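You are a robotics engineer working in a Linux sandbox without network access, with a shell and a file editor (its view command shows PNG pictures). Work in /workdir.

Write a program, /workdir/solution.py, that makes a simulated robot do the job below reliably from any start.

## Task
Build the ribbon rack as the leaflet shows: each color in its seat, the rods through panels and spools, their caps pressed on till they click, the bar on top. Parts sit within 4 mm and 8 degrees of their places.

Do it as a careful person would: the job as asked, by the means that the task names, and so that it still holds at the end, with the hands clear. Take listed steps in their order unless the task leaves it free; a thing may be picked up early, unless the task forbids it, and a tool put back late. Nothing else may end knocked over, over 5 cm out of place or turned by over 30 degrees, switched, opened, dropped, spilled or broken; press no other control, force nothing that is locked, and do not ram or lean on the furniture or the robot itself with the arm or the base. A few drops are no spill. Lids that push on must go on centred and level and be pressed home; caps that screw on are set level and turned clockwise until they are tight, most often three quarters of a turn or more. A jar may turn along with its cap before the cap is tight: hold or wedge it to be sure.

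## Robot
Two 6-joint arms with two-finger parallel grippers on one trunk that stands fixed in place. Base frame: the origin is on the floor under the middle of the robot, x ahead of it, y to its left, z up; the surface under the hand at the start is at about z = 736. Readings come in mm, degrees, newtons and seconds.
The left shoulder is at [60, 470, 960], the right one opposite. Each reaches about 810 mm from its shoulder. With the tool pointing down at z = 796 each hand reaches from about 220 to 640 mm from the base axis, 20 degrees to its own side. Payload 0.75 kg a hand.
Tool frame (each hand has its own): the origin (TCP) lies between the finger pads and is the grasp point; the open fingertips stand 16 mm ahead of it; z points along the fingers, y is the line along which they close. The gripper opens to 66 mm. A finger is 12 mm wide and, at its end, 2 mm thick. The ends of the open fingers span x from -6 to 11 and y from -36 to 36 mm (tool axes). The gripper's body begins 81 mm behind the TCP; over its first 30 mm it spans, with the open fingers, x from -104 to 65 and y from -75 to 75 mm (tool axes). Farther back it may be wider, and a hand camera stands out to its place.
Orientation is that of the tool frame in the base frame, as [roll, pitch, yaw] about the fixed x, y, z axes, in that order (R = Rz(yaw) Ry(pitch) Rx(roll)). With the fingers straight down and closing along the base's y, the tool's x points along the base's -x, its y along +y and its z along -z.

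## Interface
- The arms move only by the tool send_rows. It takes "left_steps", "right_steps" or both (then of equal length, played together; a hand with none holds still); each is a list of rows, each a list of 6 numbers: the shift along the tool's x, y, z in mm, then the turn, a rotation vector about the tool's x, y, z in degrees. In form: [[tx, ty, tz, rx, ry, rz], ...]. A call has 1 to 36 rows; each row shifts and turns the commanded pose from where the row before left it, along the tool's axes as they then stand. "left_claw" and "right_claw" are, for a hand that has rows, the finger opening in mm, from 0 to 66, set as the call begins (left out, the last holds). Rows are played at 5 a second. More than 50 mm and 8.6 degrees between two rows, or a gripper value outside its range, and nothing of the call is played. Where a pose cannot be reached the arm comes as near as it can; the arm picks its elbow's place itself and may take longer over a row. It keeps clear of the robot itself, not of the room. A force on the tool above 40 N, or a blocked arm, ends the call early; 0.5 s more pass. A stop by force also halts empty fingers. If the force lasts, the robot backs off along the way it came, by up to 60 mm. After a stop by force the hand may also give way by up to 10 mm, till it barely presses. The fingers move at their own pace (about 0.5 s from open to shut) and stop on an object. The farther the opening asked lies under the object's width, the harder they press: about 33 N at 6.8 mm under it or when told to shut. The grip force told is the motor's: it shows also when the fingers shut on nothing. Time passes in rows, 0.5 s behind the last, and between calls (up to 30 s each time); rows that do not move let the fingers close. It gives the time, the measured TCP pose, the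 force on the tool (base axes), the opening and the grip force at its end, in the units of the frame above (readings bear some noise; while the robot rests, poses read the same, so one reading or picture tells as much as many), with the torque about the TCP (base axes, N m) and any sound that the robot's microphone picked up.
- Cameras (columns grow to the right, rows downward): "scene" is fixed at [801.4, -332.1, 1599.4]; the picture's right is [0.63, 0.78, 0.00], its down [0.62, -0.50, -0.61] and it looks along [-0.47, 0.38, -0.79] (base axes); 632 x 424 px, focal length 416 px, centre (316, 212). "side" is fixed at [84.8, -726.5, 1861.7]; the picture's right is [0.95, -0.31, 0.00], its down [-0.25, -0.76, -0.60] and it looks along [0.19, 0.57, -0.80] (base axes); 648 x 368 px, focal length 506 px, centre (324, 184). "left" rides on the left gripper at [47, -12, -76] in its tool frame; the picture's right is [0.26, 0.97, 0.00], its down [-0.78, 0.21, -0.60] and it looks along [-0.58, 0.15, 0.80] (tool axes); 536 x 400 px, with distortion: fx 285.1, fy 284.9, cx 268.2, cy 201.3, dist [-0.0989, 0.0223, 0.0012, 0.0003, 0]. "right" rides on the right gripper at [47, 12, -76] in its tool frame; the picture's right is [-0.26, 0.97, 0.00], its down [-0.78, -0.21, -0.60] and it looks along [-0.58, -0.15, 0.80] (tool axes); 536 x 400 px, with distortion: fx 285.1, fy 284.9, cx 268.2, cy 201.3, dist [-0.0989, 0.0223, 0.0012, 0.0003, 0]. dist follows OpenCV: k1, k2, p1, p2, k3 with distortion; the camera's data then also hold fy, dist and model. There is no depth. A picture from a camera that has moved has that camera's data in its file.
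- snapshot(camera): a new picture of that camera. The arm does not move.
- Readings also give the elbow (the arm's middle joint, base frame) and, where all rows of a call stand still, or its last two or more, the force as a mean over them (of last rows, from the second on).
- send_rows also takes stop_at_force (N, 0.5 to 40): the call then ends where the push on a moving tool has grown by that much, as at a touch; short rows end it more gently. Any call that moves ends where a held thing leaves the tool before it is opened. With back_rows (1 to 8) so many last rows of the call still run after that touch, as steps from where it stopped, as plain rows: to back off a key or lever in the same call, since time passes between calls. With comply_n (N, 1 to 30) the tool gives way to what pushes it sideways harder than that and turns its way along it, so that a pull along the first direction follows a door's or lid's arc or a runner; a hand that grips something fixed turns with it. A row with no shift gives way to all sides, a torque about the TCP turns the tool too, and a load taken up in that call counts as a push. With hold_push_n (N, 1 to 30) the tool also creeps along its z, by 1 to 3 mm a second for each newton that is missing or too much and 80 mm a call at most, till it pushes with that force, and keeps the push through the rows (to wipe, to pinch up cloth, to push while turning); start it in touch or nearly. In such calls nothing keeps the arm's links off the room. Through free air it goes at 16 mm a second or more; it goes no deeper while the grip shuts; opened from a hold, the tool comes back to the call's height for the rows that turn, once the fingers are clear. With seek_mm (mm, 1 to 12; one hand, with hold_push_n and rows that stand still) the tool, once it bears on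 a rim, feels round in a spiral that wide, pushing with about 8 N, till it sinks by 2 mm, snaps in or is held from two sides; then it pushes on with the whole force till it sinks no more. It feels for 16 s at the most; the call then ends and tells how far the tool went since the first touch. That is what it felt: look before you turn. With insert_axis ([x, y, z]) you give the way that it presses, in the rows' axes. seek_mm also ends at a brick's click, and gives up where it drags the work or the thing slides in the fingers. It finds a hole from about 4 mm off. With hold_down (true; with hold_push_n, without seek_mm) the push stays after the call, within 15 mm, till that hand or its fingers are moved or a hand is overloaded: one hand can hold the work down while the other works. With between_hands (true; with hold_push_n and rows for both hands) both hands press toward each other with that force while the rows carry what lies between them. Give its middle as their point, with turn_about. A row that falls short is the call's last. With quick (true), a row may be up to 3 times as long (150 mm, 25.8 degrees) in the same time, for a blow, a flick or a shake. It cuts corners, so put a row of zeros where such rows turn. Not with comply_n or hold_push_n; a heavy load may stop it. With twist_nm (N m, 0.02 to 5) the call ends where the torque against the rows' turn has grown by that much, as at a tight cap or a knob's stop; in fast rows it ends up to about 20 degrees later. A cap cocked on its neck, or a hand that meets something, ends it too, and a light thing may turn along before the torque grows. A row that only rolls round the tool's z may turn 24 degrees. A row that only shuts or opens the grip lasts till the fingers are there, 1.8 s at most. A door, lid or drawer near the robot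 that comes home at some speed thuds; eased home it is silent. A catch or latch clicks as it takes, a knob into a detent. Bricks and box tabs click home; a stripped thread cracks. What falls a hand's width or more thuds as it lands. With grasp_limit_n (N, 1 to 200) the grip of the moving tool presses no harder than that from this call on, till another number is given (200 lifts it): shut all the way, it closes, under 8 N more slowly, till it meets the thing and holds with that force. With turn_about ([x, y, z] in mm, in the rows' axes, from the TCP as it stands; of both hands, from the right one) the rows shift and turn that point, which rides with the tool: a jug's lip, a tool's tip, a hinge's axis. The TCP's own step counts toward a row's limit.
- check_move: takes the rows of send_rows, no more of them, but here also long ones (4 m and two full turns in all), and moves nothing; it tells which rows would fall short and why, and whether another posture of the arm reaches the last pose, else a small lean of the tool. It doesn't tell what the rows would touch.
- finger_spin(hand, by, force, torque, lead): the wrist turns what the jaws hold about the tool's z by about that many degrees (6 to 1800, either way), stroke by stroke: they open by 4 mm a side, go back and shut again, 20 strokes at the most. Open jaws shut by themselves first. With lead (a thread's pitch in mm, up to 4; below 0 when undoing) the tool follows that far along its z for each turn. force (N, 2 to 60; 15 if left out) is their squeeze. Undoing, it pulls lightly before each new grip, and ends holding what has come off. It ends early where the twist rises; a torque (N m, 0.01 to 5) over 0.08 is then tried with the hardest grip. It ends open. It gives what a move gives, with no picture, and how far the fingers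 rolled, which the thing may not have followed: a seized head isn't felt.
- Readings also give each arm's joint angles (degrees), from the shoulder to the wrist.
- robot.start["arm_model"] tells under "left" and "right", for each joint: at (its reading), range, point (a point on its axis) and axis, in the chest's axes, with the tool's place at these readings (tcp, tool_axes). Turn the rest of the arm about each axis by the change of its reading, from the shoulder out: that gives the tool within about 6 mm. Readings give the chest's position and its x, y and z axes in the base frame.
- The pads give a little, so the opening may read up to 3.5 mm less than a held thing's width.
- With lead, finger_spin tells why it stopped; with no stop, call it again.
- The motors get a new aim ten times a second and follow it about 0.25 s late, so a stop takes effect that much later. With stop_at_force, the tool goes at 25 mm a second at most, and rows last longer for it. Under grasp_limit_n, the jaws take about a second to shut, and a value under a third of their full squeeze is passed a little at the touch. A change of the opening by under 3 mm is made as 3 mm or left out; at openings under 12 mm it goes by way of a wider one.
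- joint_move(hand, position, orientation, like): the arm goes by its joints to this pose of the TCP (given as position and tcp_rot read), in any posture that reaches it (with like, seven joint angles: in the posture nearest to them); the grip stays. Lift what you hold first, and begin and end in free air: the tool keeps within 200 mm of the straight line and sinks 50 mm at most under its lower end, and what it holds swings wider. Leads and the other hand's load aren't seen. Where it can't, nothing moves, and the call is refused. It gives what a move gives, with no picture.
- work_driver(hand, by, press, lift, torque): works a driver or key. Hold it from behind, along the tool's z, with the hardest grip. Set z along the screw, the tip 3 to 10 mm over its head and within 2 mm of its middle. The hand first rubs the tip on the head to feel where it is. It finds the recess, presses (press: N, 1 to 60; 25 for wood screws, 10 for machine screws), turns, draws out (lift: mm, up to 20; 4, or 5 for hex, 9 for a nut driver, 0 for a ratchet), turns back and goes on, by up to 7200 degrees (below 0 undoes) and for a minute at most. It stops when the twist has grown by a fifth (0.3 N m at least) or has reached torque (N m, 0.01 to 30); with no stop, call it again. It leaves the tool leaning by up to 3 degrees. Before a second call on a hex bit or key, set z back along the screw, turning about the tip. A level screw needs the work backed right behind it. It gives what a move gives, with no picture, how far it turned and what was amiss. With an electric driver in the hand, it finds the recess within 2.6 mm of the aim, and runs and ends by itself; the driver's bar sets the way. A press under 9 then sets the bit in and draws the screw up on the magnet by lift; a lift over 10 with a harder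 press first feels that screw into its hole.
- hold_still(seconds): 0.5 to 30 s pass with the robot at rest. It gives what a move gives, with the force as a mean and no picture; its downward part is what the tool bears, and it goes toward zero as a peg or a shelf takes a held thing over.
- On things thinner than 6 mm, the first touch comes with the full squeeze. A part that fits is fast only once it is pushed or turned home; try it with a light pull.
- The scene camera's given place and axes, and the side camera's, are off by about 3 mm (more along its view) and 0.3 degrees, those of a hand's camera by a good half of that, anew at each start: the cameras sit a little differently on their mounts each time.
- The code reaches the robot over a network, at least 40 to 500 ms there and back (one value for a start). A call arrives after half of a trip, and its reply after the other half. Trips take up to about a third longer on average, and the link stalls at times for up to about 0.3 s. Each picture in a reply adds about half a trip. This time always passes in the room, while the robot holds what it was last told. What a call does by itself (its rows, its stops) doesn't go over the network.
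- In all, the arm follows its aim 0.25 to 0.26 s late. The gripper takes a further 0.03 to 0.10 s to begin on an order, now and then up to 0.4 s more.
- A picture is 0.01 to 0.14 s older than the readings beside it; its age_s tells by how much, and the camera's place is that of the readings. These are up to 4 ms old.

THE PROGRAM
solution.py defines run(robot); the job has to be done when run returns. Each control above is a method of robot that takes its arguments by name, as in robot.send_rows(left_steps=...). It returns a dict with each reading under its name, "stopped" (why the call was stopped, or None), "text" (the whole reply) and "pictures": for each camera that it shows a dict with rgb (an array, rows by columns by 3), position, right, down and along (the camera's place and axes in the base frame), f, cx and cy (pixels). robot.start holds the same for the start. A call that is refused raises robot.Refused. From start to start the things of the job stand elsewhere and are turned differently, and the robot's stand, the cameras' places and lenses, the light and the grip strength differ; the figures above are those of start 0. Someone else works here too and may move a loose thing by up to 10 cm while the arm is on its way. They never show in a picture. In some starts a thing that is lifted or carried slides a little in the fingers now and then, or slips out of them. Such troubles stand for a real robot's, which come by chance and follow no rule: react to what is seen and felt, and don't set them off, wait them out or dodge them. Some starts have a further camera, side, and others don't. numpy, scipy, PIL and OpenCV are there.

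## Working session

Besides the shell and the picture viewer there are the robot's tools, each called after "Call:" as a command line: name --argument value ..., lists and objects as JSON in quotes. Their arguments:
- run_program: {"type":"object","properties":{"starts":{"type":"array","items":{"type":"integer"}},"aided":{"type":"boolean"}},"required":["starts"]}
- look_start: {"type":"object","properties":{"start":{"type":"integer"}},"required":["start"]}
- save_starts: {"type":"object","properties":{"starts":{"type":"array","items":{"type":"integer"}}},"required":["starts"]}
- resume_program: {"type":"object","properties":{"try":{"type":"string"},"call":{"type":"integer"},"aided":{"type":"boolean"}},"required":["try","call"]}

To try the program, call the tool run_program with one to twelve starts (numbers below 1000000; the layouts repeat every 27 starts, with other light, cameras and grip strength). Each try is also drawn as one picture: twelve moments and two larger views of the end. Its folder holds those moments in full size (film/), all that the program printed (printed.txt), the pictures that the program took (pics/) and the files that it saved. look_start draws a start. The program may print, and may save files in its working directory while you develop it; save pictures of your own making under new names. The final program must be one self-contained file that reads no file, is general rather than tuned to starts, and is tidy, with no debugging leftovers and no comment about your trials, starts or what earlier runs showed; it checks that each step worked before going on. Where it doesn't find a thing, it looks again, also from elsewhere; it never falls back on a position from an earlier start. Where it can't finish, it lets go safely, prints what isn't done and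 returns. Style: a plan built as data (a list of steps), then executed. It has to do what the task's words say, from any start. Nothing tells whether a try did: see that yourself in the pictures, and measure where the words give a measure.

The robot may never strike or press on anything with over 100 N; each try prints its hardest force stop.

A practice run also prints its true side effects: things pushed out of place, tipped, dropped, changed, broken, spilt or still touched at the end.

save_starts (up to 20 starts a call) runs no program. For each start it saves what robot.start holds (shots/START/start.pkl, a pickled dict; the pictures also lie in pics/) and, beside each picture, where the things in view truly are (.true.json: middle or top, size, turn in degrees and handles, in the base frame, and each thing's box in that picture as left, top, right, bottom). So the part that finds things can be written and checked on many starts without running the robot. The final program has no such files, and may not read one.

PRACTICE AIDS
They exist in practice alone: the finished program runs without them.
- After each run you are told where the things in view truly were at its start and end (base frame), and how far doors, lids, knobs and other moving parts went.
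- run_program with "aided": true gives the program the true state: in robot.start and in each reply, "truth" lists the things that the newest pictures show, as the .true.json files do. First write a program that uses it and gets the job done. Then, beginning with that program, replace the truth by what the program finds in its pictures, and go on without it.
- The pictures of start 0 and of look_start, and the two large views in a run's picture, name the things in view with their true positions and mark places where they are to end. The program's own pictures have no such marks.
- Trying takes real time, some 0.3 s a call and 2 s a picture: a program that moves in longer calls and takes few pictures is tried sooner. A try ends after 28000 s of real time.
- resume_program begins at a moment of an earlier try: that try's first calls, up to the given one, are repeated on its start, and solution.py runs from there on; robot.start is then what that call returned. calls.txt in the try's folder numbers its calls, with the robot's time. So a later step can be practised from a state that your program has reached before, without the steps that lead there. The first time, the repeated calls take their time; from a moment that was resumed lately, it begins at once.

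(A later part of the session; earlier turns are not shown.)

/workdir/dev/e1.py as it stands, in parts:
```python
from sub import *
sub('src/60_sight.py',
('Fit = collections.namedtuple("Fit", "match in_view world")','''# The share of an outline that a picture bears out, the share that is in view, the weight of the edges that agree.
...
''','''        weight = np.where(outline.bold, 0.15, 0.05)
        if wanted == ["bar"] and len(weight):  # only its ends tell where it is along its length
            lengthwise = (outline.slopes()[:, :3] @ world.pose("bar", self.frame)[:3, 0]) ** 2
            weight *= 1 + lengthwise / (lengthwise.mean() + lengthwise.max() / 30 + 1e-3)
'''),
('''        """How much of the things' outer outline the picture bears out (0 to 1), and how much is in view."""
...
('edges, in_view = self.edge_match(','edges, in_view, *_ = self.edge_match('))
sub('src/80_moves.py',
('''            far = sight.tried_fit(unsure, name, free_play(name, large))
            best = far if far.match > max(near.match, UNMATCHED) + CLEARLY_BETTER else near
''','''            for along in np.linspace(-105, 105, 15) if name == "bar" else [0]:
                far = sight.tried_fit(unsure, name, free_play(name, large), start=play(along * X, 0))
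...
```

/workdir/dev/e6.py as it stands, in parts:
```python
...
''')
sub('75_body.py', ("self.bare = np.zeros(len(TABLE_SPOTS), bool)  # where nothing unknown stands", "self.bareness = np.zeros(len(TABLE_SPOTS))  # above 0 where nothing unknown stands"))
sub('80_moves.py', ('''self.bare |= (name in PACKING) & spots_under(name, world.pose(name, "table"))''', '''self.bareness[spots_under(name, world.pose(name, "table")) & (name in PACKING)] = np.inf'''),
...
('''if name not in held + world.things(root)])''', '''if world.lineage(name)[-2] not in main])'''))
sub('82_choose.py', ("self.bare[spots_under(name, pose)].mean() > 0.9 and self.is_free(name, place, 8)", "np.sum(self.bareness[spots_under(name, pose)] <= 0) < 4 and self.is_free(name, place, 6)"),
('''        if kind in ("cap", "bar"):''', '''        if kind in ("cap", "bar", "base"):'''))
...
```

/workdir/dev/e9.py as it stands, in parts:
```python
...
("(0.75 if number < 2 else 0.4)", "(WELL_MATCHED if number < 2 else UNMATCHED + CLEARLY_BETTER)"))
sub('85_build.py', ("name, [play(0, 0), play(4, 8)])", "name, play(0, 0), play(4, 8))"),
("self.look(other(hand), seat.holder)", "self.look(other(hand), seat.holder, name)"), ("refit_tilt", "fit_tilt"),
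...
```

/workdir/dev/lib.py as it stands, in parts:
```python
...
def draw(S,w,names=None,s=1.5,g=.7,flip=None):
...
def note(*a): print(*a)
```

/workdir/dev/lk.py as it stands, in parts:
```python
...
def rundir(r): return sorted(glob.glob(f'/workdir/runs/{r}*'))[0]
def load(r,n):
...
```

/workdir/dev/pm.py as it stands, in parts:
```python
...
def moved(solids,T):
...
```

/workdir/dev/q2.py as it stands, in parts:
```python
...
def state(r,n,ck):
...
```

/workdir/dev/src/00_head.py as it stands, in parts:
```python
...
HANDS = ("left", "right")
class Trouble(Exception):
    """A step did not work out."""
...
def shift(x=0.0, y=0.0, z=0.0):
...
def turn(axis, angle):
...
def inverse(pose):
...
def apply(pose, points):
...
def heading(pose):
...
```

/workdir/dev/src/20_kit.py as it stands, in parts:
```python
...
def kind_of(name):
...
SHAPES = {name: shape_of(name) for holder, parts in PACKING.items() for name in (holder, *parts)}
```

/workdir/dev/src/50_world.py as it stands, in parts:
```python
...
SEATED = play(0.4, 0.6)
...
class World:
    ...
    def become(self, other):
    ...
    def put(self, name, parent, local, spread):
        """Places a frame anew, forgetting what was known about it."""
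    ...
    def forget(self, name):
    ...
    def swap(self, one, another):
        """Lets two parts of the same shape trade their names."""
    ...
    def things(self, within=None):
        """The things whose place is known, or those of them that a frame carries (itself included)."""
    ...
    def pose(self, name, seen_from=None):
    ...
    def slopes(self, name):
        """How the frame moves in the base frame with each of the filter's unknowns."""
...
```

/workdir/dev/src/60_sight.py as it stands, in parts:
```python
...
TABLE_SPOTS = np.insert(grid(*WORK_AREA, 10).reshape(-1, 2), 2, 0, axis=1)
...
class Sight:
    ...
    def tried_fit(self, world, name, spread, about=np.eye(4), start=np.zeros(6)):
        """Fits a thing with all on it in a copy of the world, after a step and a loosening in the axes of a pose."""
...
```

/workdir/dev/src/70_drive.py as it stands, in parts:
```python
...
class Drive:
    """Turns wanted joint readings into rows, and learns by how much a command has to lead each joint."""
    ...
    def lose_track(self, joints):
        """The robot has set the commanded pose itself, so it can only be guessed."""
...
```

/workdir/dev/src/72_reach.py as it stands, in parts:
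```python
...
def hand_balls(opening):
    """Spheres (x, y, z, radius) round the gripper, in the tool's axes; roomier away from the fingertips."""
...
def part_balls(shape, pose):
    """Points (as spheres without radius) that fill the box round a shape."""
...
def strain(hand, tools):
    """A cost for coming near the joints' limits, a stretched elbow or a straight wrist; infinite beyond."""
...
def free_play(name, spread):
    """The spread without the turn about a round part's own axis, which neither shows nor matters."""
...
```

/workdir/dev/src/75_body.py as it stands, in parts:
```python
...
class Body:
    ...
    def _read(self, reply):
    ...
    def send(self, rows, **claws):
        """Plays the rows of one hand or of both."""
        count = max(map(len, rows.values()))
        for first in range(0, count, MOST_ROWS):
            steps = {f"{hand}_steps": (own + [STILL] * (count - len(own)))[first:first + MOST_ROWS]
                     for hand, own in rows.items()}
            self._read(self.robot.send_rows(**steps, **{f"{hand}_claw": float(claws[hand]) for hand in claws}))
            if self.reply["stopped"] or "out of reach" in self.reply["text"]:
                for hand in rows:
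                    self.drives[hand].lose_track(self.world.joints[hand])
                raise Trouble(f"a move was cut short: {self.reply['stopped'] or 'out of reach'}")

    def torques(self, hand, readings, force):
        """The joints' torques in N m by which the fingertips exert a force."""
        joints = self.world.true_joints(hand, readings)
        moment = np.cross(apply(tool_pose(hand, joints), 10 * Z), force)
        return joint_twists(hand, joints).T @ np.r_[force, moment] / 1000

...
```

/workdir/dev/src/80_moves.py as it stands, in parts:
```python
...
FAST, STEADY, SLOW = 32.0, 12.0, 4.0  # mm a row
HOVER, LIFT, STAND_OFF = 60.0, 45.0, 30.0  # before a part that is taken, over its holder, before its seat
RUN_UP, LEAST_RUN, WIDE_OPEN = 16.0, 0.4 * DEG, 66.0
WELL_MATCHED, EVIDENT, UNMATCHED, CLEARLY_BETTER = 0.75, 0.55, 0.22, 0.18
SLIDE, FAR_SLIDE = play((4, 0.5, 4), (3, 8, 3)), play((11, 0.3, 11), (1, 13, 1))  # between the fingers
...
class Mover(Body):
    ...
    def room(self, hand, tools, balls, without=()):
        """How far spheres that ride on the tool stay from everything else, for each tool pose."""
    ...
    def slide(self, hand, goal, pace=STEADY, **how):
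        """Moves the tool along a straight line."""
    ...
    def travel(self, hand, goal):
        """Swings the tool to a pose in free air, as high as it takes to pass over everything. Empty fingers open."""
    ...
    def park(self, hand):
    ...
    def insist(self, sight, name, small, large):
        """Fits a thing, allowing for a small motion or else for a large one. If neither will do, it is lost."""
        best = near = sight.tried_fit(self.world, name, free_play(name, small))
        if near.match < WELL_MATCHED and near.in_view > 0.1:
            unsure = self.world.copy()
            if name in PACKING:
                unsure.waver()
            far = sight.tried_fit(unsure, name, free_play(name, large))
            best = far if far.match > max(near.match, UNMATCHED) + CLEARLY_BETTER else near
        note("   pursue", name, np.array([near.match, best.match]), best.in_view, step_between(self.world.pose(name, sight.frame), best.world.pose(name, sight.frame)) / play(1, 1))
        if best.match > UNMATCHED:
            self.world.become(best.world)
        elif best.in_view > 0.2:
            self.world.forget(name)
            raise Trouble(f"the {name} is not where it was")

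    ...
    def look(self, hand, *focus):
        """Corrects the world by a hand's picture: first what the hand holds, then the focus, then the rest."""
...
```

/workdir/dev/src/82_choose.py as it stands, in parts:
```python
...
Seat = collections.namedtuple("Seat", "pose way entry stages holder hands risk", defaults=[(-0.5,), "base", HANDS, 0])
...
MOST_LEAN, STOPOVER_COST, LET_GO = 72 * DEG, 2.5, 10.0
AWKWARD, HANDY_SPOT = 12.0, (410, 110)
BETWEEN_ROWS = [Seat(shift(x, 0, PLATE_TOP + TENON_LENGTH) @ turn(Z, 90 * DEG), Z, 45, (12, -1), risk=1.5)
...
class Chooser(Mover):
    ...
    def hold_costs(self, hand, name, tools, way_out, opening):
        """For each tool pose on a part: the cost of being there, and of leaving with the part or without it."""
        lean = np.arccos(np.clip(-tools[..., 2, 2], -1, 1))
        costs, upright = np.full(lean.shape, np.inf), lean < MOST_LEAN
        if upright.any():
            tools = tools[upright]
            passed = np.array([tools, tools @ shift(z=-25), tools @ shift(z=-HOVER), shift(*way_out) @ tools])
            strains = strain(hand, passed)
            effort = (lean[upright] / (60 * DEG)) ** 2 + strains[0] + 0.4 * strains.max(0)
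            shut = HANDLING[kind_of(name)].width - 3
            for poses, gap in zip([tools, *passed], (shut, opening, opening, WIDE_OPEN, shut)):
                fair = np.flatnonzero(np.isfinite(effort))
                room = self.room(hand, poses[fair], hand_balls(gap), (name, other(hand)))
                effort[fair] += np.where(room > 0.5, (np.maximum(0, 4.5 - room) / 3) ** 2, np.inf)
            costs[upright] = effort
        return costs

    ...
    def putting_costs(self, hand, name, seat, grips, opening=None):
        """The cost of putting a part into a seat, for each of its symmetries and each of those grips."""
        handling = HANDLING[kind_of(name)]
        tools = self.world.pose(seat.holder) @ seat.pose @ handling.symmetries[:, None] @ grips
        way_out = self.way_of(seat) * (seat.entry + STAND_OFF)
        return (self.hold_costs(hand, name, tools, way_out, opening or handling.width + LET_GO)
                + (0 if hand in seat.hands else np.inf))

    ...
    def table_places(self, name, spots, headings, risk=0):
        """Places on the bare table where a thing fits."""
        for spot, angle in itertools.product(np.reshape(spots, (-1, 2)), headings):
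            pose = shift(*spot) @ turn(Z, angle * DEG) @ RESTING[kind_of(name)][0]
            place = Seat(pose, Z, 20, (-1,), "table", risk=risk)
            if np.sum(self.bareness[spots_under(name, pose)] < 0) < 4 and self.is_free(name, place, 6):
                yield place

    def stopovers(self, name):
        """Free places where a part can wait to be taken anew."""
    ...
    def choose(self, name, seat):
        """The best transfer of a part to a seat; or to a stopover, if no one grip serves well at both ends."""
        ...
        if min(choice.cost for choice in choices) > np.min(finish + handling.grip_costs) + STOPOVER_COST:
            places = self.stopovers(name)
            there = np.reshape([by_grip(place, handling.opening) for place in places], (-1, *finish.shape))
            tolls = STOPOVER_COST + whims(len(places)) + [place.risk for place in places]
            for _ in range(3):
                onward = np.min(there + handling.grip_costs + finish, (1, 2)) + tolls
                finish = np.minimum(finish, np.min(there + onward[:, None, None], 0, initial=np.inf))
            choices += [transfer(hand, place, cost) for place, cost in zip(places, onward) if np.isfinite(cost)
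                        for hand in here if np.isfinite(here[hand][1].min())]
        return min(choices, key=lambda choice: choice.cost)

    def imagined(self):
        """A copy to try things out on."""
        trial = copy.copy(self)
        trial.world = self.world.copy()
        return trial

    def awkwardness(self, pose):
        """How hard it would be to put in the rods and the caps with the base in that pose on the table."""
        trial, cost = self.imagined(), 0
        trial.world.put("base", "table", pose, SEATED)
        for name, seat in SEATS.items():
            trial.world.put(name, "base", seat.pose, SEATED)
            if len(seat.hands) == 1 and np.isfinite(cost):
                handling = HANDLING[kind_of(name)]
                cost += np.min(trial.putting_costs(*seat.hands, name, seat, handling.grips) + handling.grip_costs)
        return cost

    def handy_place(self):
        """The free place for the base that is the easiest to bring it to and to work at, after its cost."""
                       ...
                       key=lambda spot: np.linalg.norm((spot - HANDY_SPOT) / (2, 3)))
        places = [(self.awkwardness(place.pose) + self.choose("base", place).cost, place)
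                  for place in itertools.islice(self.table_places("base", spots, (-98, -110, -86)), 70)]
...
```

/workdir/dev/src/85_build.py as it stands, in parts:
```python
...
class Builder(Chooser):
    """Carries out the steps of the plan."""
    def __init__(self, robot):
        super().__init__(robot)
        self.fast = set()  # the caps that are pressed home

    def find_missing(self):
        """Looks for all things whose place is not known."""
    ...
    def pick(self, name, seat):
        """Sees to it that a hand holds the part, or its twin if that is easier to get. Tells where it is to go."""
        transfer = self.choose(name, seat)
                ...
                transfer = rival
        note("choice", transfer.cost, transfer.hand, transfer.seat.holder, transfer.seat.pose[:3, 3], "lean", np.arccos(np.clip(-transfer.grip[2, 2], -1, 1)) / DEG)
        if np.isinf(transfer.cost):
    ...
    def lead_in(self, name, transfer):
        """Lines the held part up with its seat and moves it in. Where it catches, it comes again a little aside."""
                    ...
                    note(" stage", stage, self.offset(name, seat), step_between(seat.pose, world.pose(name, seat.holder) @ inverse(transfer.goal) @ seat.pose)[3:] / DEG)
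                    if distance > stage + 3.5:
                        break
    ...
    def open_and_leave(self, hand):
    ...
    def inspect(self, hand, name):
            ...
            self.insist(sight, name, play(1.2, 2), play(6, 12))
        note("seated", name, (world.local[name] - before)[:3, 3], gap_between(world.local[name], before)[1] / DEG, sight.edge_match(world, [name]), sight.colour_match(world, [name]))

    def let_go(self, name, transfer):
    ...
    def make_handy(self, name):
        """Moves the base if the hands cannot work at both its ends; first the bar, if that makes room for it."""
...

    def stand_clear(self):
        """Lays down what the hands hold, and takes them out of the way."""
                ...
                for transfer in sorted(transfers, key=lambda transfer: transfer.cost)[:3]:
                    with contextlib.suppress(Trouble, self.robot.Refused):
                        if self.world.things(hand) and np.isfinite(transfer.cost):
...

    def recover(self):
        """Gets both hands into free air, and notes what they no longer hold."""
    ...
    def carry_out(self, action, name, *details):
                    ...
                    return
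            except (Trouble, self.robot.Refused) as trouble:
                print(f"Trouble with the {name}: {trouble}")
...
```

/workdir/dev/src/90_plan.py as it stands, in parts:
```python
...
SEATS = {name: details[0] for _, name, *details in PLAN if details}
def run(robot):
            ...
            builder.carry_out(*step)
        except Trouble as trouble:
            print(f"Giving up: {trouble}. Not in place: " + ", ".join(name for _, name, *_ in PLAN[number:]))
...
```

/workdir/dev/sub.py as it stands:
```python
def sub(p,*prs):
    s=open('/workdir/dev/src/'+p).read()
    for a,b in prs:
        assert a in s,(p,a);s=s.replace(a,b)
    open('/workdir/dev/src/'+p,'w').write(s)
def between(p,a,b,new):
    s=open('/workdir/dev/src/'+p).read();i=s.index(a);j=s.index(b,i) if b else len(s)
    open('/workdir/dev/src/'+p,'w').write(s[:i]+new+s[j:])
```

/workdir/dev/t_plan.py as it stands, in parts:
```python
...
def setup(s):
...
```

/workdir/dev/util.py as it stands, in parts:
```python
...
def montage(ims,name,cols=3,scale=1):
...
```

```bash
cd /workdir/dev; export OMP_NUM_THREADS=1 OPENBLAS_NUM_THREADS=1; sed -i "s#sub('src/#sub('#" e1.py; PYTHONPATH=. python e1.py && (python t_bar.py 027 > /tmp/a1 & python t_bar.py 028 > /tmp/a2; wait); cat /tmp/a1 /tmp/a2 | sed 's/_start/:/'
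```

```text
027:14 T92>84 T82>87 h73>75 w77>80 h56>61 w79>61 h54>72 w73>76 h51>70 w66>70 h55>69 B92>96
027:15 T93>91 T88>86 h90>88 w76>72(505:3mm) h63>67 w82>80 h69>58 w67>73 h65>73 w70>68 h69>84 B90>77
027:17 T90>72 T81>72 h71>67 w71>66 h78>80 w68>63 h74>76 w71>70 h76>69 w78>80 h72>63 B86>78
027:18 T89>89 T89>84 h91>90 w71>74 h53>56 w69>69 h48>52 w68>62 h63>73 w72>40>59(464:8mm) h73>82 B77>79
027:2 T97>83 T98>90 h90>92 w66>70 h78>74 w88>85 h72>77 w70>70 h79>82 w82>76 h80>86 B80>65
027:20 T88>75 T88>75 h83>74 w64>64 h50>49 w72>74 h53>50 w75>51>72 h52>53 w52>52 h56>54 B89>84
027:21 
027:22 
027:23 T85>81 T88>86 h77>82 w68>70 h74>76 w71>72 h77>79 w79>83 h83>85 w84>85 h80>86 B85>88
027:25 T94>85 T95>82 h78>83 w62>66 h54>32>50(461:19mm) w63>61 h73>47 w73>74 h78>88 w69>70 h75>86 B87>92
027:26 T86>83 T88>84 h82>86 w67>54(452:3mm) h56>68 w82>75 h59>74 w83>72 h60>51 T87>75 T56>62 T57>67 h92>94 w53>41>64(480:5mm) h38>24 w72>67
027:4 T94>88 T89>86 h75>72 w70>73(457:3mm) h70>68 w74>27>73(460:3mm) h60>55 w82>81 h55>51 w84>85 h51>51>71(470:3mm) B87>82
028:21 
028:22 T95>85 T95>87 h87>85 w72>75 h61>70 w68>73 h64>72 w70>74 h60>63 w78>75 h60>67 B94>93
028:30 
028:31 T92>81 T87>83 h78>82 w68>77 h82>75 w66>65 h84>84 w82>76 h79>83 w81>75 h72>80 B92>92
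028:32 T96>92 T97>93 h89>71 w85>71 h67>62 w75>74 h72>78 w72>70 h73>63 w76>77 h77>78 B91>88
028:33 T93>85 T67>18>80(480:72mm) h59>44 w35>20>43(488:9mm) h42>25>53(489:14mm) w38>29 h53>29>59(492:13mm) w52>41 h57>31>69(500:6mm) w43>33 h57>27 B84>36>96(507:38mm)
028:34 T95>85 T87>85 h60>77 w76>79 h56>33>60 w61>67 h67>75 w72>70 h66>75 w75>74 h66>75 B93>89
028:35 T94>78 T94>79 h87>84 w74>75 h65>69 w78>80 h79>78 w71>78 h74>54>80 w78>75 h79>59>85 w74>81 h71>54>74(560:7mm) w74>76 h68>52 w67>78
028:36 T86>76 T84>63 h80>80 w75>78 h90>88 w49>52 h89>80 w86>86 h88>83 w91>90 h92>80 T87>59>80(596:9mm) T83>84 T79>79 h59>57 w69>72
028:37 T88>84 T90>87 h86>88 w56>56(458:3mm) h72>62 w69>76 h78>84 w63>66 h82>87 w71>70 h81>86 B86>85
028:38 T92>89 T87>86 h55>57 w77>81 h73>72 w68>63 h79>81 w66>71 h83>82 w70>73 h75>75 B92>87
028:42 T92>91 T82>84 h71>75 w49>55 h51>70 w49>54 h57>64 w49>53 h65>71 w63>64 h72>73 B88>82
```

```bash
cd /workdir/dev; export OMP_NUM_THREADS=1 OPENBLAS_NUM_THREADS=1; cat > q5.py <<'E'
from lk import *
import lib;lib.note=lambda *a:0
ims=[]
for r,n in (('027_start18',464),('027_start25',461),('027_start26',480),('028_start36',596)):
    c,S,w,tr=load(r,n);p=w.parent['bar'];a=draw(S,w,['bar'],s=1.0);b=Builder.__new__(Builder);b.world=w;b.snapshot=lambda c:S
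    before=w.pose('bar','base');b.look(c,*(['bar'] if p=='table' else ['base','bar']))
    g=lambda k:[t for t in tr if k in t['name']][0]
    try:
        B=shift(*g('base')['centre'])@shift(z=-16)@turn(Z,heading(w.pose('base')));t=apply(inverse(B),g('bar')['centre'])
    except IndexError: t=None
    print(r,apply(before,9*Z),apply(w.pose('bar','base'),9*Z),t)
    ims+=[a,draw(S,w,['bar'],s=1.0)]
montage([ims[0],ims[2],ims[6],ims[1],ims[3],ims[7]],'a',3)
E
python q5.py
```

```text
027_start18 [-0.27 -0.29 88.32] [ 6.43  0.15 91.31] [ 0.  0. 90.]
027_start25 [  0.84  -1.7  149.17] [ 18.42  -0.77 145.73] [  0.14  -0.99 149.  ]
027_start26 [ -0.4   -0.11 149.29] [  1.68   1.72 153.57] [  0.17   0.99 150.  ]
028_start36 [  30.25 -123.15    9.  ] [  40.48 -124.73    9.  ] [  32.28 -122.53    9.  ]
```

View /workdir/v/a.png

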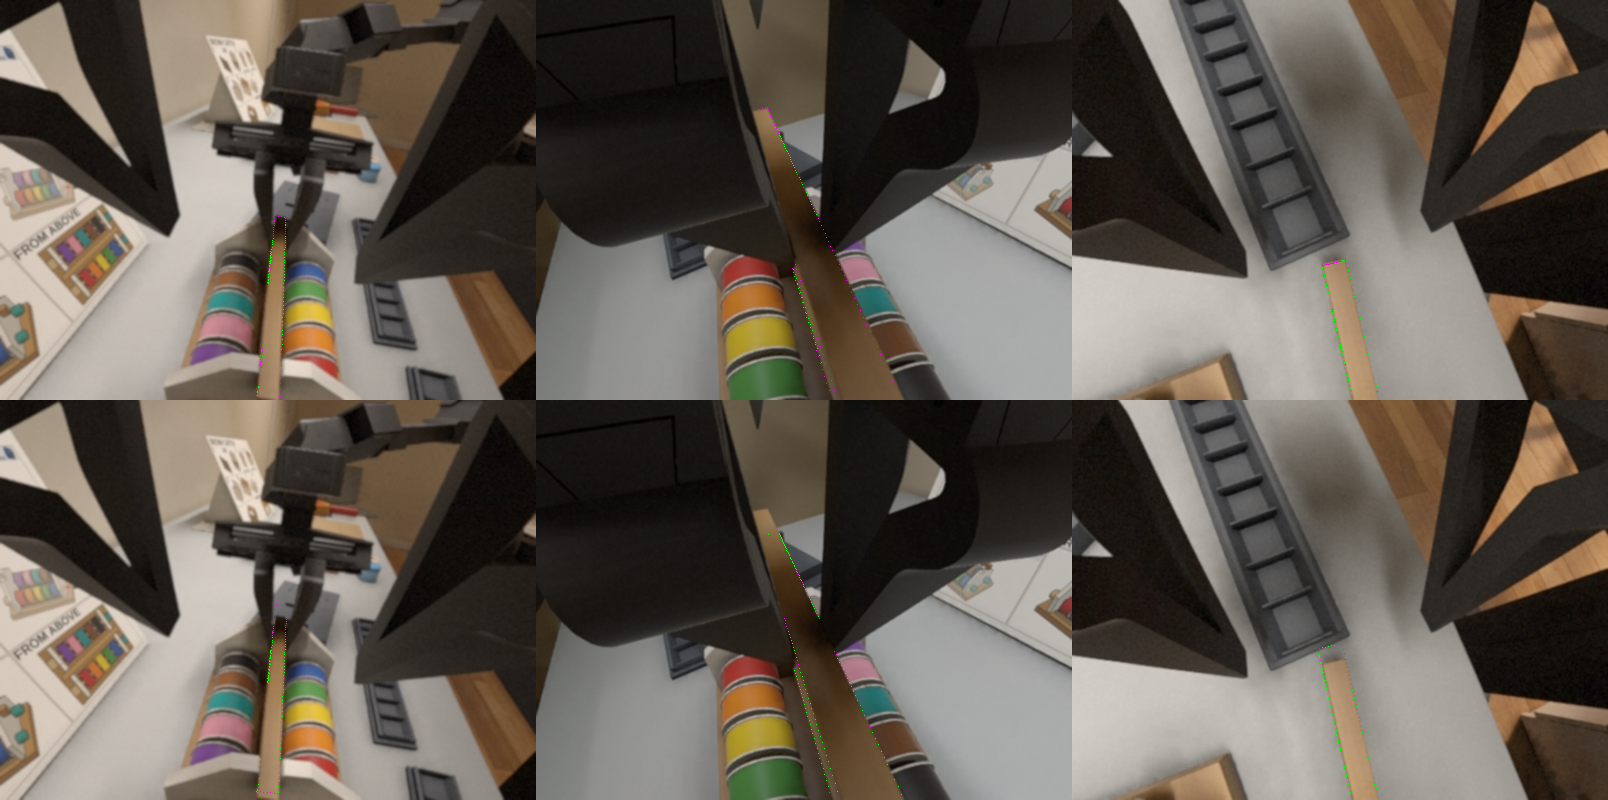

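```bash
cd /workdir/dev; export OMP_NUM_THREADS=1 OPENBLAS_NUM_THREADS=1; cat > f4.py <<'E'
from lk import *
for d in sorted(sum([glob.glob(f'/workdir/runs/{r}*') for r in sys.argv[1:]],[])):
    if not os.path.isdir(d+'/looks'): continue
    last={};out=[]
    for f in sorted(os.listdir(d+'/looks')):
        try: c,_,wv,tr=pickle.loads(zlib.decompress(open(d+'/looks/'+f,'rb').read()))
        except Exception: break
        if not tr: continue
        held=[n.split()[-1] if 'spool' not in n else n.split()[0] for n,p in wv['parent'].items() if p in HANDS and 'camera' not in n]
        names=set(t['name'] for t in tr)
        for n in names:
            P=np.array([t['centre'] for t in tr if t['name']==n]);h=any(k in n for k in held)
            if n in last and not h and not last[n][1] and len(P)==len(last[n][0]) and (len(P)==2 or not any(k in n for k in('rod','panel','cap'))):
                dd=np.linalg.norm(P[:,None]-last[n][0],axis=2).min(1).max()
                if dd>12: out.append('%s:%s %.0f'%(f[:4],n,dd))
            last[n]=(P,h)
    if out: print(d.split('/')[-1],out[:6])
E
(python f4.py 01 020 021 022 023 024 > /tmp/a1 & python f4.py 025 027 028 > /tmp/a2; wait); cat /tmp/a1 /tmp/a2 | cut -c1-200; ls -d ../runs/*/looks | wc -l
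```

```text
021_start0 ['0507:oak tie bar 82']
023_start2 ['0469:blue ribbon spool 24', '0469:oak rack base 25', '0469:red ribbon spool 26', '0469:green ribbon spool 25', '0469:yellow ribbon spool 25', '0469:teal ribbon spool 24']
023_start21 ['0550:blue ribbon spool 20', '0550:oak rack base 21', '0550:red ribbon spool 22', '0550:green ribbon spool 21', '0550:yellow ribbon spool 21', '0550:teal ribbon spool 20']
028_start33 ['0480:oak tie bar 72']
60
```

```bash
cd /workdir/dev; cat > f5.py <<'E'
import re,glob,numpy as np,collections
D=collections.defaultdict(list)
for f in glob.glob('/workdir/runs/02[78]_*/log.txt'):
    if '027_start2' in f and f.split('/')[-2][-2:] in('21','22'): continue
    for l in open(f):
        m=re.match(r'\[(\d+)\] seated (.*?) \[.*\((\S+) (\S+)\) \((\S+) (\S+)\)',l)
        if m: D[m[2] if 'spool' in m[2] else m[2].split()[-1]].append((float(m[3]),float(m[5])))
for k,v in D.items(): v=np.array(v);print(k,len(v),'edge',np.sort(v[:,0])[:3],np.median(v[:,0]).round(2),'colour',np.sort(v[:,1])[:4],np.median(v[:,1]).round(2))
E
python f5.py
```

```text
purple spool 22 edge [0.59 0.61 0.64] 0.74 colour [0.8  0.81 0.82 0.83] 0.86
pink spool 32 edge [0.74 0.74 0.77] 0.84 colour [0.8  0.89 0.9  0.91] 0.99
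teal spool 22 edge [0.77 0.78 0.78] 0.86 colour [0.49 0.58 0.59 0.59] 0.68
brown spool 21 edge [0.5  0.64 0.69] 0.79 colour [0.57 0.61 0.62 0.65] 0.72
black spool 24 edge [0.45 0.48 0.64] 0.78 colour [0.29 0.32 0.37 0.39] 0.6
red spool 21 edge [0.51 0.52 0.56] 0.72 colour [0.89 0.9  0.9  0.91] 0.93
orange spool 25 edge [0.55 0.55 0.62] 0.81 colour [0.48 0.58 0.6  0.62] 0.78
yellow spool 21 edge [0.56 0.58 0.65] 0.75 colour [0.51 0.63 0.67 0.7 ] 0.77
green spool 21 edge [0.61 0.67 0.68] 0.79 colour [0.84 0.85 0.87 0.88] 0.92
blue spool 23 edge [0.69 0.7  0.72] 0.83 colour [0.89 0.9  0.91 0.91] 0.93
panel 55 edge [0.62 0.65 0.67] 0.82 colour [0.38 0.38 0.39 0.39] 0.56
rod 40 edge [0.48 0.73 0.78] 0.95 colour [0.61 0.66 0.69 0.71] 0.86
bar 21 edge [0.76 0.77 0.8 ] 0.87 colour [0.26 0.29 0.29 0.33] 0.57
cap 3 edge [0.88 0.91 0.92] 0.91 colour [0.75 0.76 0.96] 0.76
```

```bash
cd /workdir/dev; export OMP_NUM_THREADS=1 OPENBLAS_NUM_THREADS=1; cat > e2.py <<'E'
from sub import *
sub('60_sight.py',
('''        if wanted == ["bar"] and len(weight):  # only its ends tell where it is along its length
            lengthwise = (outline.slopes()[:, :3] @ world.pose("bar", self.frame)[:3, 0]) ** 2
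            weight *= 1 + lengthwise / (lengthwise.mean() + lengthwise.max() / 30 + 1e-3)
''',''))
between('80_moves.py','            for along in np.linspace(-105','        note("   pursue", name, np.array([near.match, best.match]), ','''            far = sight.tried_fit(unsure, name, free_play(name, large))
            if far.match > max(near.match, UNMATCHED) + CLEARLY_BETTER and far.evidence > 1.3 * near.evidence:
                best = far
''')
sub('80_moves.py',
('''        if best.match > UNMATCHED:
            self.world.become(best.world)
        elif best.in_view > 0.2:
''','''        misleading = name == "bar" and near.match < HALF_MATCHED  # its long edges match anywhere along them
        if best.match > UNMATCHED and not misleading:
            self.world.become(best.world)
        elif best.in_view > 0.2:
'''),
('WELL_MATCHED, EVIDENT, UNMATCHED, CLEARLY_BETTER = 0.75, 0.55, 0.22, 0.18','WELL_MATCHED, EVIDENT, HALF_MATCHED, UNMATCHED, CLEARLY_BETTER = 0.75, 0.55, 0.48, 0.22, 0.18'))
sub('82_choose.py',
('''                effort[fair] += np.where(room > 0.5, (np.maximum(0, 4.5 - room) / 3) ** 2, np.inf)
''','''                brushing = np.select([room > 0.5, room > -2], [0, 7 - 3 * room], np.inf)
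                effort[fair] += (np.maximum(0, 4.5 - room) / 3) ** 2 + brushing
'''),
('''        tools = self.world.pose(seat.holder) @ seat.pose @ handling.symmetries[:, None] @ grips
''','''        released = self.world.pose(seat.holder) @ shift(*max(0, seat.stages[-1]) * seat.way) @ seat.pose
        tools = released @ handling.symmetries[:, None] @ grips
'''),
('place = Seat(pose, Z, 20, (-1,), "table", risk=risk)','place = Seat(pose, Z, 20, (-2,), "table", risk=risk)'),
('''                        for hand in here if np.isfinite(here[hand][1].min())]
        return min(choices, key=lambda choice: choice.cost)
''','''                        for hand in here if np.isfinite(here[hand][1].min())]
            if holder in HANDS:  # a part that has turned in the fingers may have to be let go a little short
                choices += [transfer(holder, place._replace(stages=(gap,)), cost + 2 * gap)
                            for place, cost in zip(places, onward) for gap in (3, 6, 9, 13)]
        return min(choices, key=lambda choice: choice.cost)

    def choose_of_twins(self, name, seat):
        """Like choose, but the part trades names with its twin if that one is easier to get."""
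        transfer, twin = self.choose(name, seat), name.replace("first", "second")
        if twin != name and self.world.parent[name] == self.world.parent.get(twin) != "base":
            rival = self.choose(twin, seat)
            if rival.cost < transfer.cost:
                self.world.swap(name, twin)
                return rival
        return transfer
'''),
('''        """How hard it would be to put in the rods and the caps with the base in that pose on the table."""
''','''        """How hard it would be to put in panels, rods and caps with the base in that pose on the table."""
'''),
('''            trial.world.put(name, "base", seat.pose, SEATED)
            if len(seat.hands) == 1''','''            if kind_of(name) == "panel":
                cost += max(0, trial.choose_of_twins(name, seat).cost - AWKWARD)
            trial.world.put(name, "base", seat.pose, SEATED)
            if len(seat.hands) == 1'''))
between('85_build.py','        """Sees to it that a hand holds the part, or its twin','        note("choice"','''        """Sees to it that a hand holds the part. Tells where it is to go."""
        transfer = self.choose_of_twins(name, seat)
''')
sub('85_build.py',('if distance > stage + 3.5:','if distance > stage + (12 if seat.holder == "table" else 3.5):'))
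E
PYTHONPATH=. python e2.py; cat > t_handy.py <<'E'
from t_plan import *
import lib
for s in map(int,sys.argv[1:]):
    b,w=setup(s);t=time.time();log=[]
    lib.note=lambda *a: log.append(a) if a[0]=='handy' else 0
    if len(w.things())<22: print(s,'incomplete');continue
    def set_in(name,place):
        c=b.choose(name,place);log.append((name,c.hand,round(c.cost,1),c.seat.pose[:2,3]));w.put(name,'table',c.seat.pose,SEATED);b.moved=name,c.seat.pose
    b.set_in=set_in;p=b.awkwardness(w.local['base'])
    for k in range(4):
        if b.make_handy('base'): break
        w.put(b.moved[0],'table',b.moved[1],SEATED)
    print(s,round(p,1),*[l for l in log if l[0]!='handy'],*(['->',round(b.awkwardness(w.local['base']),1),'%.0fs'%(time.time()-t)] if log else []),flush=True)
E
(python t_handy.py $(seq 0 2 53) > /tmp/a1 & python t_handy.py $(seq 1 2 53) > /tmp/a2; wait); cat /tmp/a1 /tmp/a2 | sort -n | awk '{ if (NF==2) printf "%s:%s ", $1,$2; else print "\n" $0 }'
```

```text
0:2.5 1:2.6 2:2.5 
3 inf ('base', 'left', np.float64(0.2), array([380., 274.])) -> 8.7 40s
4:3.3 5:2.8 6:4.0 7:5.2 8:2.8 9:2.7 10:2.6 11:2.6 12:2.5 13:2.8 14:2.6 15:2.5 
16 inf ('base', 'left', np.float64(0.2), array([420., 130.])) -> 2.4 120s
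17:2.7 18:2.7 19:2.6 20:2.6 21:2.7 22:2.6 23:2.6 24:2.6 25:2.5 26:2.5 27:2.6 
28 inf ('base', 'left', np.float64(0.3), array([364., -38.])) -> 2.7 122s
29:2.5 
30 inf ('base', 'left', np.float64(0.1), array([412., 146.])) -> 2.4 119s
31:3.3 32:2.8 33:4.4 34:5.0 35:2.9 36:2.7 37:2.6 38:2.6 39:2.5 40:2.9 41:2.6 42:2.5 
43 inf ('base', 'left', np.float64(0.2), array([420., 130.])) -> 2.4 122s
44:2.6 45:2.6 46:2.6 47:2.6 48:2.7 49:2.6 50:2.6 51:2.5 52:2.5 53:2.5 
```

```bash
cd /workdir/dev; export OMP_NUM_THREADS=1 OPENBLAS_NUM_THREADS=1; cat > e3.py <<'E'
from sub import *
between('82_choose.py','        places = [(self.awkwardness(place.pose) + self.choose','','''        least, best = np.inf, None
        for place in itertools.islice(self.table_places("base", spots, (-98, -110, -86)), 70):
            cost = self.awkwardness(place.pose) + self.choose("base", place).cost
            if cost < least:
                least, best = cost, place
            if least < HANDY:
                break
        return least, best


''')
sub('82_choose.py',('AWKWARD, HANDY_SPOT = 12.0, (410, 110)','AWKWARD, HANDY, HANDY_SPOT = 12.0, 3.2, (410, 110)'))
between('85_build.py','    def stand_clear(self):','    def recover(self):','''    def lay_down(self, hand, name):
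        """Lowers a part onto the bare table, however it lies in the fingers, and lets it go."""
        world = self.world
        balls = np.vstack([hand_balls(WIDE_OPEN), part_balls(SHAPES[name], world.pose(name, hand))])
        upright = shift(z=np.max(balls[:, 2] + balls[:, 3]) + 2) @ turn(Y, np.pi)
        tools = np.array([world.pose("table") @ shift(*spot) @ upright for spot in TABLE_SPOTS])
        cluttered = KDTree(TABLE_SPOTS[self.bareness <= 0]).query(TABLE_SPOTS)[0] < 50
        costs = strain(hand, tools) + 50 * cluttered + 100 * (self.room(hand, tools, balls) < 1)
        self.travel(hand, shift(z=STAND_OFF) @ tools[costs.argmin()])
        self.slide(hand, tools[costs.argmin()], SLOW, touching=True)
        world.forget(name)
        self.open_and_leave(hand)

    def stand_clear(self):
        """Puts down what the hands hold, and takes them out of the way."""
        for hand in HANDS:
            for name in self.world.things(hand):
                transfers = [self.choose(name, place) for place in self.stopovers(name)]
                transfer = min(transfers, key=lambda transfer: transfer.cost, default=None)
                with self.patience:
                    if transfer and np.isfinite(transfer.cost):
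                        self.lead_in(name, transfer)
                        self.let_go(name, transfer)
            with self.patience:
                for name in self.world.things(hand):
                    self.lay_down(hand, name)
            with self.patience:
                self.park(hand)

''')
sub('85_build.py',('with contextlib.suppress(Trouble, self.robot.Refused):','with self.patience:'),
('''        self.fast = set()  # the caps that are pressed home
''','''        self.fast = set()  # the caps that are pressed home
        self.patience = contextlib.suppress(Trouble, robot.Refused)
'''))
E
PYTHONPATH=. python e3.py; cat src/00_head.py; cat mk.sh
```

```text
"""Builds the ribbon rack with two soft arms.

The cameras' pictures are matched against models of the parts; one Kalman filter holds the places of
all things together with the errors of the arms and the cameras. The job is the list PLAN at the end
of this file. Lengths are in mm, angles in radians, forces in N.
"""
import collections
import contextlib
import copy
import functools
import itertools

import cv2
import numpy as np
from scipy.spatial.transform import Rotation

DEG = np.pi / 180
X, Y, Z = np.eye(3)
HANDS = ("left", "right")


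class Trouble(Exception):
    """A step did not work out."""


# ---------------------------------------------------------------------------------------------------
# Rigid motions

def unit(v):
    return v / np.maximum(np.linalg.norm(v, axis=-1, keepdims=True), 1e-12)


def skew(v):
    return np.array([[0, -v[2], v[1]], [v[2], 0, -v[0]], [-v[1], v[0], 0]], float)


def shift(x=0.0, y=0.0, z=0.0):
    pose = np.eye(4)
    pose[:3, 3] = x, y, z
    return pose


def turn(axis, angle):
    k, pose = skew(axis), np.eye(4)
    pose[:3, :3] += np.sin(angle) * k + (1 - np.cos(angle)) * k @ k
    return pose


def inverse(pose):
    back = np.eye(4)
    back[:3, :3] = pose[:3, :3].T
    back[:3, 3] = -pose[:3, 3] @ pose[:3, :3]
    return back


def apply(pose, points):
    return np.asarray(points, float) @ pose[:3, :3].T + pose[:3, 3]


def from_step(step):
    """The pose that a shift followed by a rotation vector leads to."""
    pose = turn(unit(np.asarray(step[3:], float)), np.linalg.norm(step[3:]))
    pose[:3, 3] = step[:3]
    return pose


def step_between(a, b):
    """The shift and rotation vector that lead from pose a to pose b, in the axes of a."""
    between = inverse(a) @ b
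    return np.r_[between[:3, 3], Rotation.from_matrix(between[:3, :3]).as_rotvec()]


def gap_between(a, b):
    """Distance and angle between two poses."""
    step = step_between(a, b)
    return np.linalg.norm(step[:3]), np.linalg.norm(step[3:])


def adjoint(pose):
    """Maps a small step in the axes of the pose to the same motion in the axes that it is given in."""
    out = np.zeros((6, 6))
    out[:3, :3] = out[3:, 3:] = pose[:3, :3]
    out[:3, 3:] = skew(pose[:3, 3]) @ pose[:3, :3]
    return out


def heading(pose):
    return np.arctan2(pose[1, 0], pose[0, 0])


#!/bin/bash
# mk.sh LAST [RESUME] [SKIP]
cd /workdir/dev; (cat src/*.py wrap.py; echo "LAST=${1:-99}; RESUME='${2:+/workdir/runs/$2}'; SKIP=[${3}]; DROPS={${4}}; GO_ON=bool(DROPS); ATTEMPTS=4 if GO_ON else ATTEMPTS") > ../solution.py; python -m py_compile ../solution.py
[ -n "$2" ] && python -c "import pickle;print('call',pickle.load(open('/workdir/runs/$2','rb'))[1])"; true
```

```bash
cd /workdir/dev; export OMP_NUM_THREADS=1 OPENBLAS_NUM_THREADS=1; cat > e4.py <<'E'
from sub import *
sub('85_build.py',('with self.patience:','with contextlib.suppress(Trouble):'),
('''        self.patience = contextlib.suppress(Trouble, robot.Refused)
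''',''),('except (Trouble, self.robot.Refused) as trouble:','except Trouble as trouble:'))
sub('00_head.py',('from scipy.spatial.transform','from scipy.spatial import KDTree\nfrom scipy.spatial.transform'))
between('75_body.py','            self._read(self.robot.send_rows(**steps','    def torques(','''            try:
                self._read(self.robot.send_rows(**steps, **{f"{hand}_claw": float(claws[hand]) for hand in claws}))
                fault = self.reply["stopped"] or ("out of reach" if "out of reach" in self.reply["text"] else None)
            except self.robot.Refused as refusal:
                fault = refusal
            if fault:
                for hand in rows:
                    self.drives[hand].lose_track(self.world.joints[hand])
                raise Trouble(f"a move was cut short: {fault}")

''')
E
PYTHONPATH=. python e4.py; grep -n "Refused" src/*.py; sed -i 's/sight.edge_match(world, \[name\]), sight.colour_match/sight.edge_match(world, [name])[:2], sight.colour_match/' src/85_build.py; cat > q2b.py <<'E'
from q2 import *
import lib;lib.note=lambda *a:0
for r,n,k,name in (('028_start21',119,4,'brown spool'),('028_start35',580,17,'bar')):
    b=state(r,n,k);t=time.time();c=b.choose(name,SEATS[name]);print(c.cost,c.hand,c.seat.holder,c.seat.pose[:3,3],c.seat.stages,time.time()-t)
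    b.travel=lambda h,g:print('travel',g[:3,3]);b.slide=lambda h,g,*a,**k:print('slide',g[:3,3]);b.open_and_leave=lambda h:0;t=time.time();b.lay_down(c.hand,name);print(time.time()-t)
E
python q2b.py; python t_handy.py 3 16 30 43; ./mk.sh 4 028_start21/ck04.pkl
```

```text
src/75_body.py:49:            except self.robot.Refused as refusal:
src/75_body.py:84:            with contextlib.suppress(self.robot.Refused):
25.500138930855705 left base [-52.4 -36.   41.4] (9,) 0.9876148700714111
travel [610.   470.   806.96]
slide [610.   470.   776.96]
1.4006824493408203
12.048680982831831 right table [352. -16.   0.] (3,) 0.46332383155822754
travel [ 500.  -380.   814.4]
slide [ 500.  -380.   784.4]
1.291358470916748
3 inf ('base', 'left', np.float64(0.2), array([380., 274.])) -> 8.7 39s
16 inf ('base', 'left', np.float64(0.1), array([412., 106.])) -> 2.5 4s
30 inf ('base', 'left', np.float64(0.1), array([412., 106.])) -> 2.5 5s
43 inf ('base', 'left', np.float64(0.1), array([412., 106.])) -> 2.5 4s
call 101
```

```bash
cd /workdir/dev; cat > e5.py <<'E'
from sub import *
sub('85_build.py',('''        cluttered = KDTree(TABLE_SPOTS[self.bareness <= 0]).query(TABLE_SPOTS)[0] < 50
        costs = strain(hand, tools) + 50 * cluttered + 100 * (self.room(hand, tools, balls) < 1)
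''','''        cluttered = KDTree(TABLE_SPOTS[self.bareness <= 0]).query(TABLE_SPOTS)[0] < 50
        costs = (strain(hand, tools) + np.linalg.norm(TABLE_SPOTS[:, :2] - HANDY_SPOT, axis=1) / 50
                 + 50 * cluttered + 100 * (self.room(hand, tools, balls) < 1))
'''))
E
PYTHONPATH=. python e5.py; ./mk.sh 4 028_start21/ck04.pkl
```

```text
call 101
```

Call:
resume_program --try "028_start21" --call 101 --aided true

```text
start 21: the program ran to its end; ended at 226 s after 19 calls; force stops 0; side effects: none; picture: runs/029_start21/film.png
truly, at the start (base frame, mm): oak rack base middle [509.0, 64.0, 759.0], turned -81.0 degrees; red ribbon spool middle [293.0, 72.0, 772.0], turned -171.0 degrees; orange ribbon spool middle [413.0, -178.0, 772.0], turned -173.0 degrees; yellow ribbon spool middle [277.0, 175.0, 772.0], turned -171.0 degrees; green ribbon spool middle [400.0, -74.0, 772.0], turned -173.0 degrees; blue ribbon spool middle [426.0, -281.0, 772.0], turned -173.0 degrees; purple ribbon spool middle [301.0, 21.0, 772.0], turned -171.0 degrees; pink ribbon spool middle [420.0, -229.0, 772.0], turned -173.0 degrees; teal ribbon spool middle [269.0, 226.0, 772.0], turned -171.0 degrees; brown ribbon spool middle [406.0, -126.0, 772.0], turned -173.0 degrees; black ribbon spool middle [285.0, 123.0, 772.0], turned -171.0 degrees; white end panel middle [538.0, -107.0, 795.0], turned -60.0 degrees; white end panel middle [564.0, -151.0, 795.0], turned -60.0 degrees; wooden rod middle [501.0, 366.0, 763.0], turned -175.0 degrees; wooden rod middle [553.0, 371.0, 763.0], turned -175.0 degrees; oak tie bar middle [386.0, 274.0, 752.0], turned -117.0 degrees
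truly, at the end (base frame, mm): oak rack base middle [509.0, 64.0, 759.0], turned -81.0 degrees; red ribbon spool middle [294.0, 72.0, 773.0], turned 9.0 degrees; orange ribbon spool middle [413.0, -177.0, 773.0], turned 7.0 degrees; yellow ribbon spool middle [278.0, 174.0, 773.0], turned 9.0 degrees; green ribbon spool middle [400.0, -74.0, 773.0], turned 7.0 degrees; blue ribbon spool middle [427.0, -281.0, 773.0], turned -172.0 degrees; purple ribbon spool middle [536.0, 122.0, 785.0], turned -171.0 degrees; pink ribbon spool middle [541.0, 96.0, 784.0], turned 9.0 degrees; teal ribbon spool middle [545.0, 70.0, 784.0], turned 9.0 degrees; brown ribbon spool middle [549.0, 44.0, 784.0], turned -171.0 degrees; black ribbon spool middle [286.0, 123.0, 773.0], turned 9.0 degrees; white end panel middle [538.0, -107.0, 795.0], turned -60.0 degrees; white end panel middle [564.0, -151.0, 795.0], turned -60.0 degrees; wooden rod middle [501.0, 366.0, 763.0], turned -175.0 degrees; wooden rod middle [553.0, 371.0, 763.0], turned -175.0 degrees; oak tie bar middle [386.0, 274.0, 752.0], turned -117.0 degrees
```

```bash
cd /workdir/dev; export OMP_NUM_THREADS=1 OPENBLAS_NUM_THREADS=1; cat > mkck.py <<'E'
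"""mkck.py run look step : checkpoint at a look"""
from lk import *
r,n,k=sys.argv[1],int(sys.argv[2]),int(sys.argv[3]);c,S,w,tr=load(r,n)
_,_,_,d,rest=pickle.load(open(rundir(r)+'/ck%02d.pkl'%k,'rb'))
for h in HANDS:
    D=Drive.__new__(Drive);vars(D).update(d[h]);D.lose_track(w.joints[h]);d[h]=vars(D)
pickle.dump((k,n,vars(w),d,rest),open(rundir(r)+'/ckx.pkl','wb'))
E
python mkck.py 028_start21 119 4; ./mk.sh 4 028_start21/ckx.pkl
```

```text
call 119
```

Call:
resume_program --try "028_start21" --call 119 --aided true

```text
start 21: the program ran to its end; ended at 292 s after 39 calls; force stops 0; side effects: none; picture: runs/030_start21/film.png
truly, at the start (base frame, mm): oak rack base middle [509.0, 64.0, 759.0], turned -81.0 degrees; red ribbon spool middle [293.0, 72.0, 772.0], turned -171.0 degrees; orange ribbon spool middle [413.0, -178.0, 772.0], turned -173.0 degrees; yellow ribbon spool middle [277.0, 175.0, 772.0], turned -171.0 degrees; green ribbon spool middle [400.0, -74.0, 772.0], turned -173.0 degrees; blue ribbon spool middle [426.0, -281.0, 772.0], turned -173.0 degrees; purple ribbon spool middle [301.0, 21.0, 772.0], turned -171.0 degrees; pink ribbon spool middle [420.0, -229.0, 772.0], turned -173.0 degrees; teal ribbon spool middle [269.0, 226.0, 772.0], turned -171.0 degrees; brown ribbon spool middle [406.0, -126.0, 772.0], turned -173.0 degrees; black ribbon spool middle [285.0, 123.0, 772.0], turned -171.0 degrees; white end panel middle [538.0, -107.0, 795.0], turned -60.0 degrees; white end panel middle [564.0, -151.0, 795.0], turned -60.0 degrees; wooden rod middle [501.0, 366.0, 763.0], turned -175.0 degrees; wooden rod middle [553.0, 371.0, 763.0], turned -175.0 degrees; oak tie bar middle [386.0, 274.0, 752.0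], turned -117.0 degrees
truly, at the end (base frame, mm): oak rack base middle [509.0, 64.0, 759.0], turned -81.0 degrees; red ribbon spool middle [294.0, 72.0, 773.0], turned 9.0 degrees; orange ribbon spool middle [413.0, -177.0, 773.0], turned -173.0 degrees; yellow ribbon spool middle [278.0, 174.0, 773.0], turned 9.0 degrees; green ribbon spool middle [400.0, -74.0, 773.0], turned -173.0 degrees; blue ribbon spool middle [427.0, -281.0, 773.0], turned -173.0 degrees; purple ribbon spool middle [536.0, 122.0, 785.0], turned -171.0 degrees; pink ribbon spool middle [541.0, 95.0, 784.0], turned 9.0 degrees; teal ribbon spool middle [545.0, 70.0, 785.0], turned 9.0 degrees; brown ribbon spool middle [549.0, 43.0, 784.0], turned 9.0 degrees; black ribbon spool middle [286.0, 123.0, 773.0], turned 9.0 degrees; white end panel middle [538.0, -107.0, 795.0], turned -60.0 degrees; white end panel middle [564.0, -151.0, 795.0], turned -60.0 degrees; wooden rod middle [501.0, 366.0, 763.0], turned -175.0 degrees; wooden rod middle [553.0, 371.0, 763.0], turned -175.0 degrees; oak tie bar middle [386.0, 274.0, 752.0], turned -117.0 degrees
Trouble with the brown spool: the brown spool has slid in the fingers
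```

```bash
cd /workdir; grep -v " mv \|align" runs/030_start21/log.txt | cut -c1-150 | head -50
```

```text
[119] STEP 4 set_in ['brown spool'] real 40 t 224.10
[119] choice 1.01 left base [26.2 36.  41.4] lean 34.93
[122]    pursue brown spool [0.35 0.93 1.  ] 1.00 [  1.06   0.04   1.01   0.08 -18.15   0.95]
[122]    pursue base [0.84 0.84] 0.64 [-0.06 -0.63 -0.38 -0.11 -0.1   0.12]
[123] TROUBLE the brown spool has slid in the fingers
[126] choice 7.65 left base [-26.2 -36.   41.4] lean 53.07
[128]    pursue brown spool [0.75 0.75 2.  ] 1.00 [-0.01 -0.01  0.04 -0.01  0.04 -0.05]
[128]    pursue base [0.76 0.76] 0.38 [ 1.49 -1.9  -0.41 -0.17 -0.22 -0.32]
[130]    pursue brown spool [0.86 0.86 0.  ] 1.00 [ 0.01 -0.01  0.01 -0.09 -0.01  0.01]
[130]    pursue base [0.88 0.88] 0.39 [ 0.11 -0.64 -0.33  0.03  0.02  0.01]
[133]    pursue brown spool [0.84 0.84 0.  ] 0.93 [-0.08  0.   -0.   -0.08  0.19  0.02]
[133]    pursue base [0.76 0.76] 0.45 [-0.08 -0.54  0.01 -0.13 -0.02  0.02]
[133]  stage -0.50 [0.09 0.32 0.47] [ 0.41 -0.37 -0.23]
[137]    pursue base [0.78 0.78] 0.79 [-0.03 -0.1  -0.16  0.3   0.21  0.12]
[137]    pursue brown spool [0.79 0.79] 0.91 [-0.08  0.31  0.16 -0.    0.36 -0.18]
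[137] seated brown spool [ 0.09 -0.34  0.05] 0.40 (0.79 0.91) (0.83 1.00)
[137] choice 1.44 left base [26.2 36.  41.4] lean 18.00
[141]    pursue base [0.76 0.76] 0.90 [ 0.09  1.48  0.66  0.13 -0.1  -0.29]
[141]    pursue brown spool [0.68 0.68] 0.91 [-0.04  0.01 -0.03 -0.   -0.03  0.06]
[143]    pursue base [0.79 0.79] 0.80 [ 0.13 -0.15  0.12 -0.06  0.09 -0.09]
[145] grasp brown spool 45.70 33.30
[147]    pursue brown spool [0.68 0.68 2.  ] 1.00 [-0.44  0.1   0.46  0.    0.18 -0.06]
[147]    pursue base [0.75 0.75] 0.62 [-0.04  0.37  0.   -0.08  0.06 -0.04]
[147] in hand [-0.43  0.1   0.44  0.    0.18 -0.05]
[149]    pursue brown spool [0.75 0.75 2.  ] 1.00 [ 0.06 -0.01 -0.1   0.    0.15 -0.16]
[149]    pursue base [0.79 0.79] 0.30 [-0.06 -0.04  0.3  -0.2  -0.14  0.16]
[151]    pursue brown spool [0.74 0.74 2.  ] 0.84 [ 0.01 -0.01  0.01 -0.   -0.01 -0.01]
[151]    pursue base [0.69 0.69] 0.34 [ 0.22  0.38  0.03 -0.03  0.07 -0.02]
[154]    pursue brown spool [0.58 0.58 2.  ] 0.53 [ 0.09 -0.02  0.07 -0.01  0.2  -0.15]
[154]    pursue base [0.76 0.76] 0.38 [ 0.13 -0.05  0.36  0.14  0.27  0.03]
[154]  stage -0.50 [ 0.61 -0.08 -0.29] [-0.16 -0.01 -0.33]
[158]    pursue base [0.84 0.84] 0.54 [-0.8   0.28  0.04  0.02  0.2  -0.04]
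[158]    pursue brown spool [0.79 0.79] 0.60 [ 0.22  0.59 -0.04 -0.   -0.    0.03]
[158] seated brown spool [0.21 0.58 0.09] 0.03 (0.79 0.60) (0.89 1.00)
[158] END real 131
```

```bash
cd /workdir/dev; ./mk.sh 99
```

```text
(no output)
```

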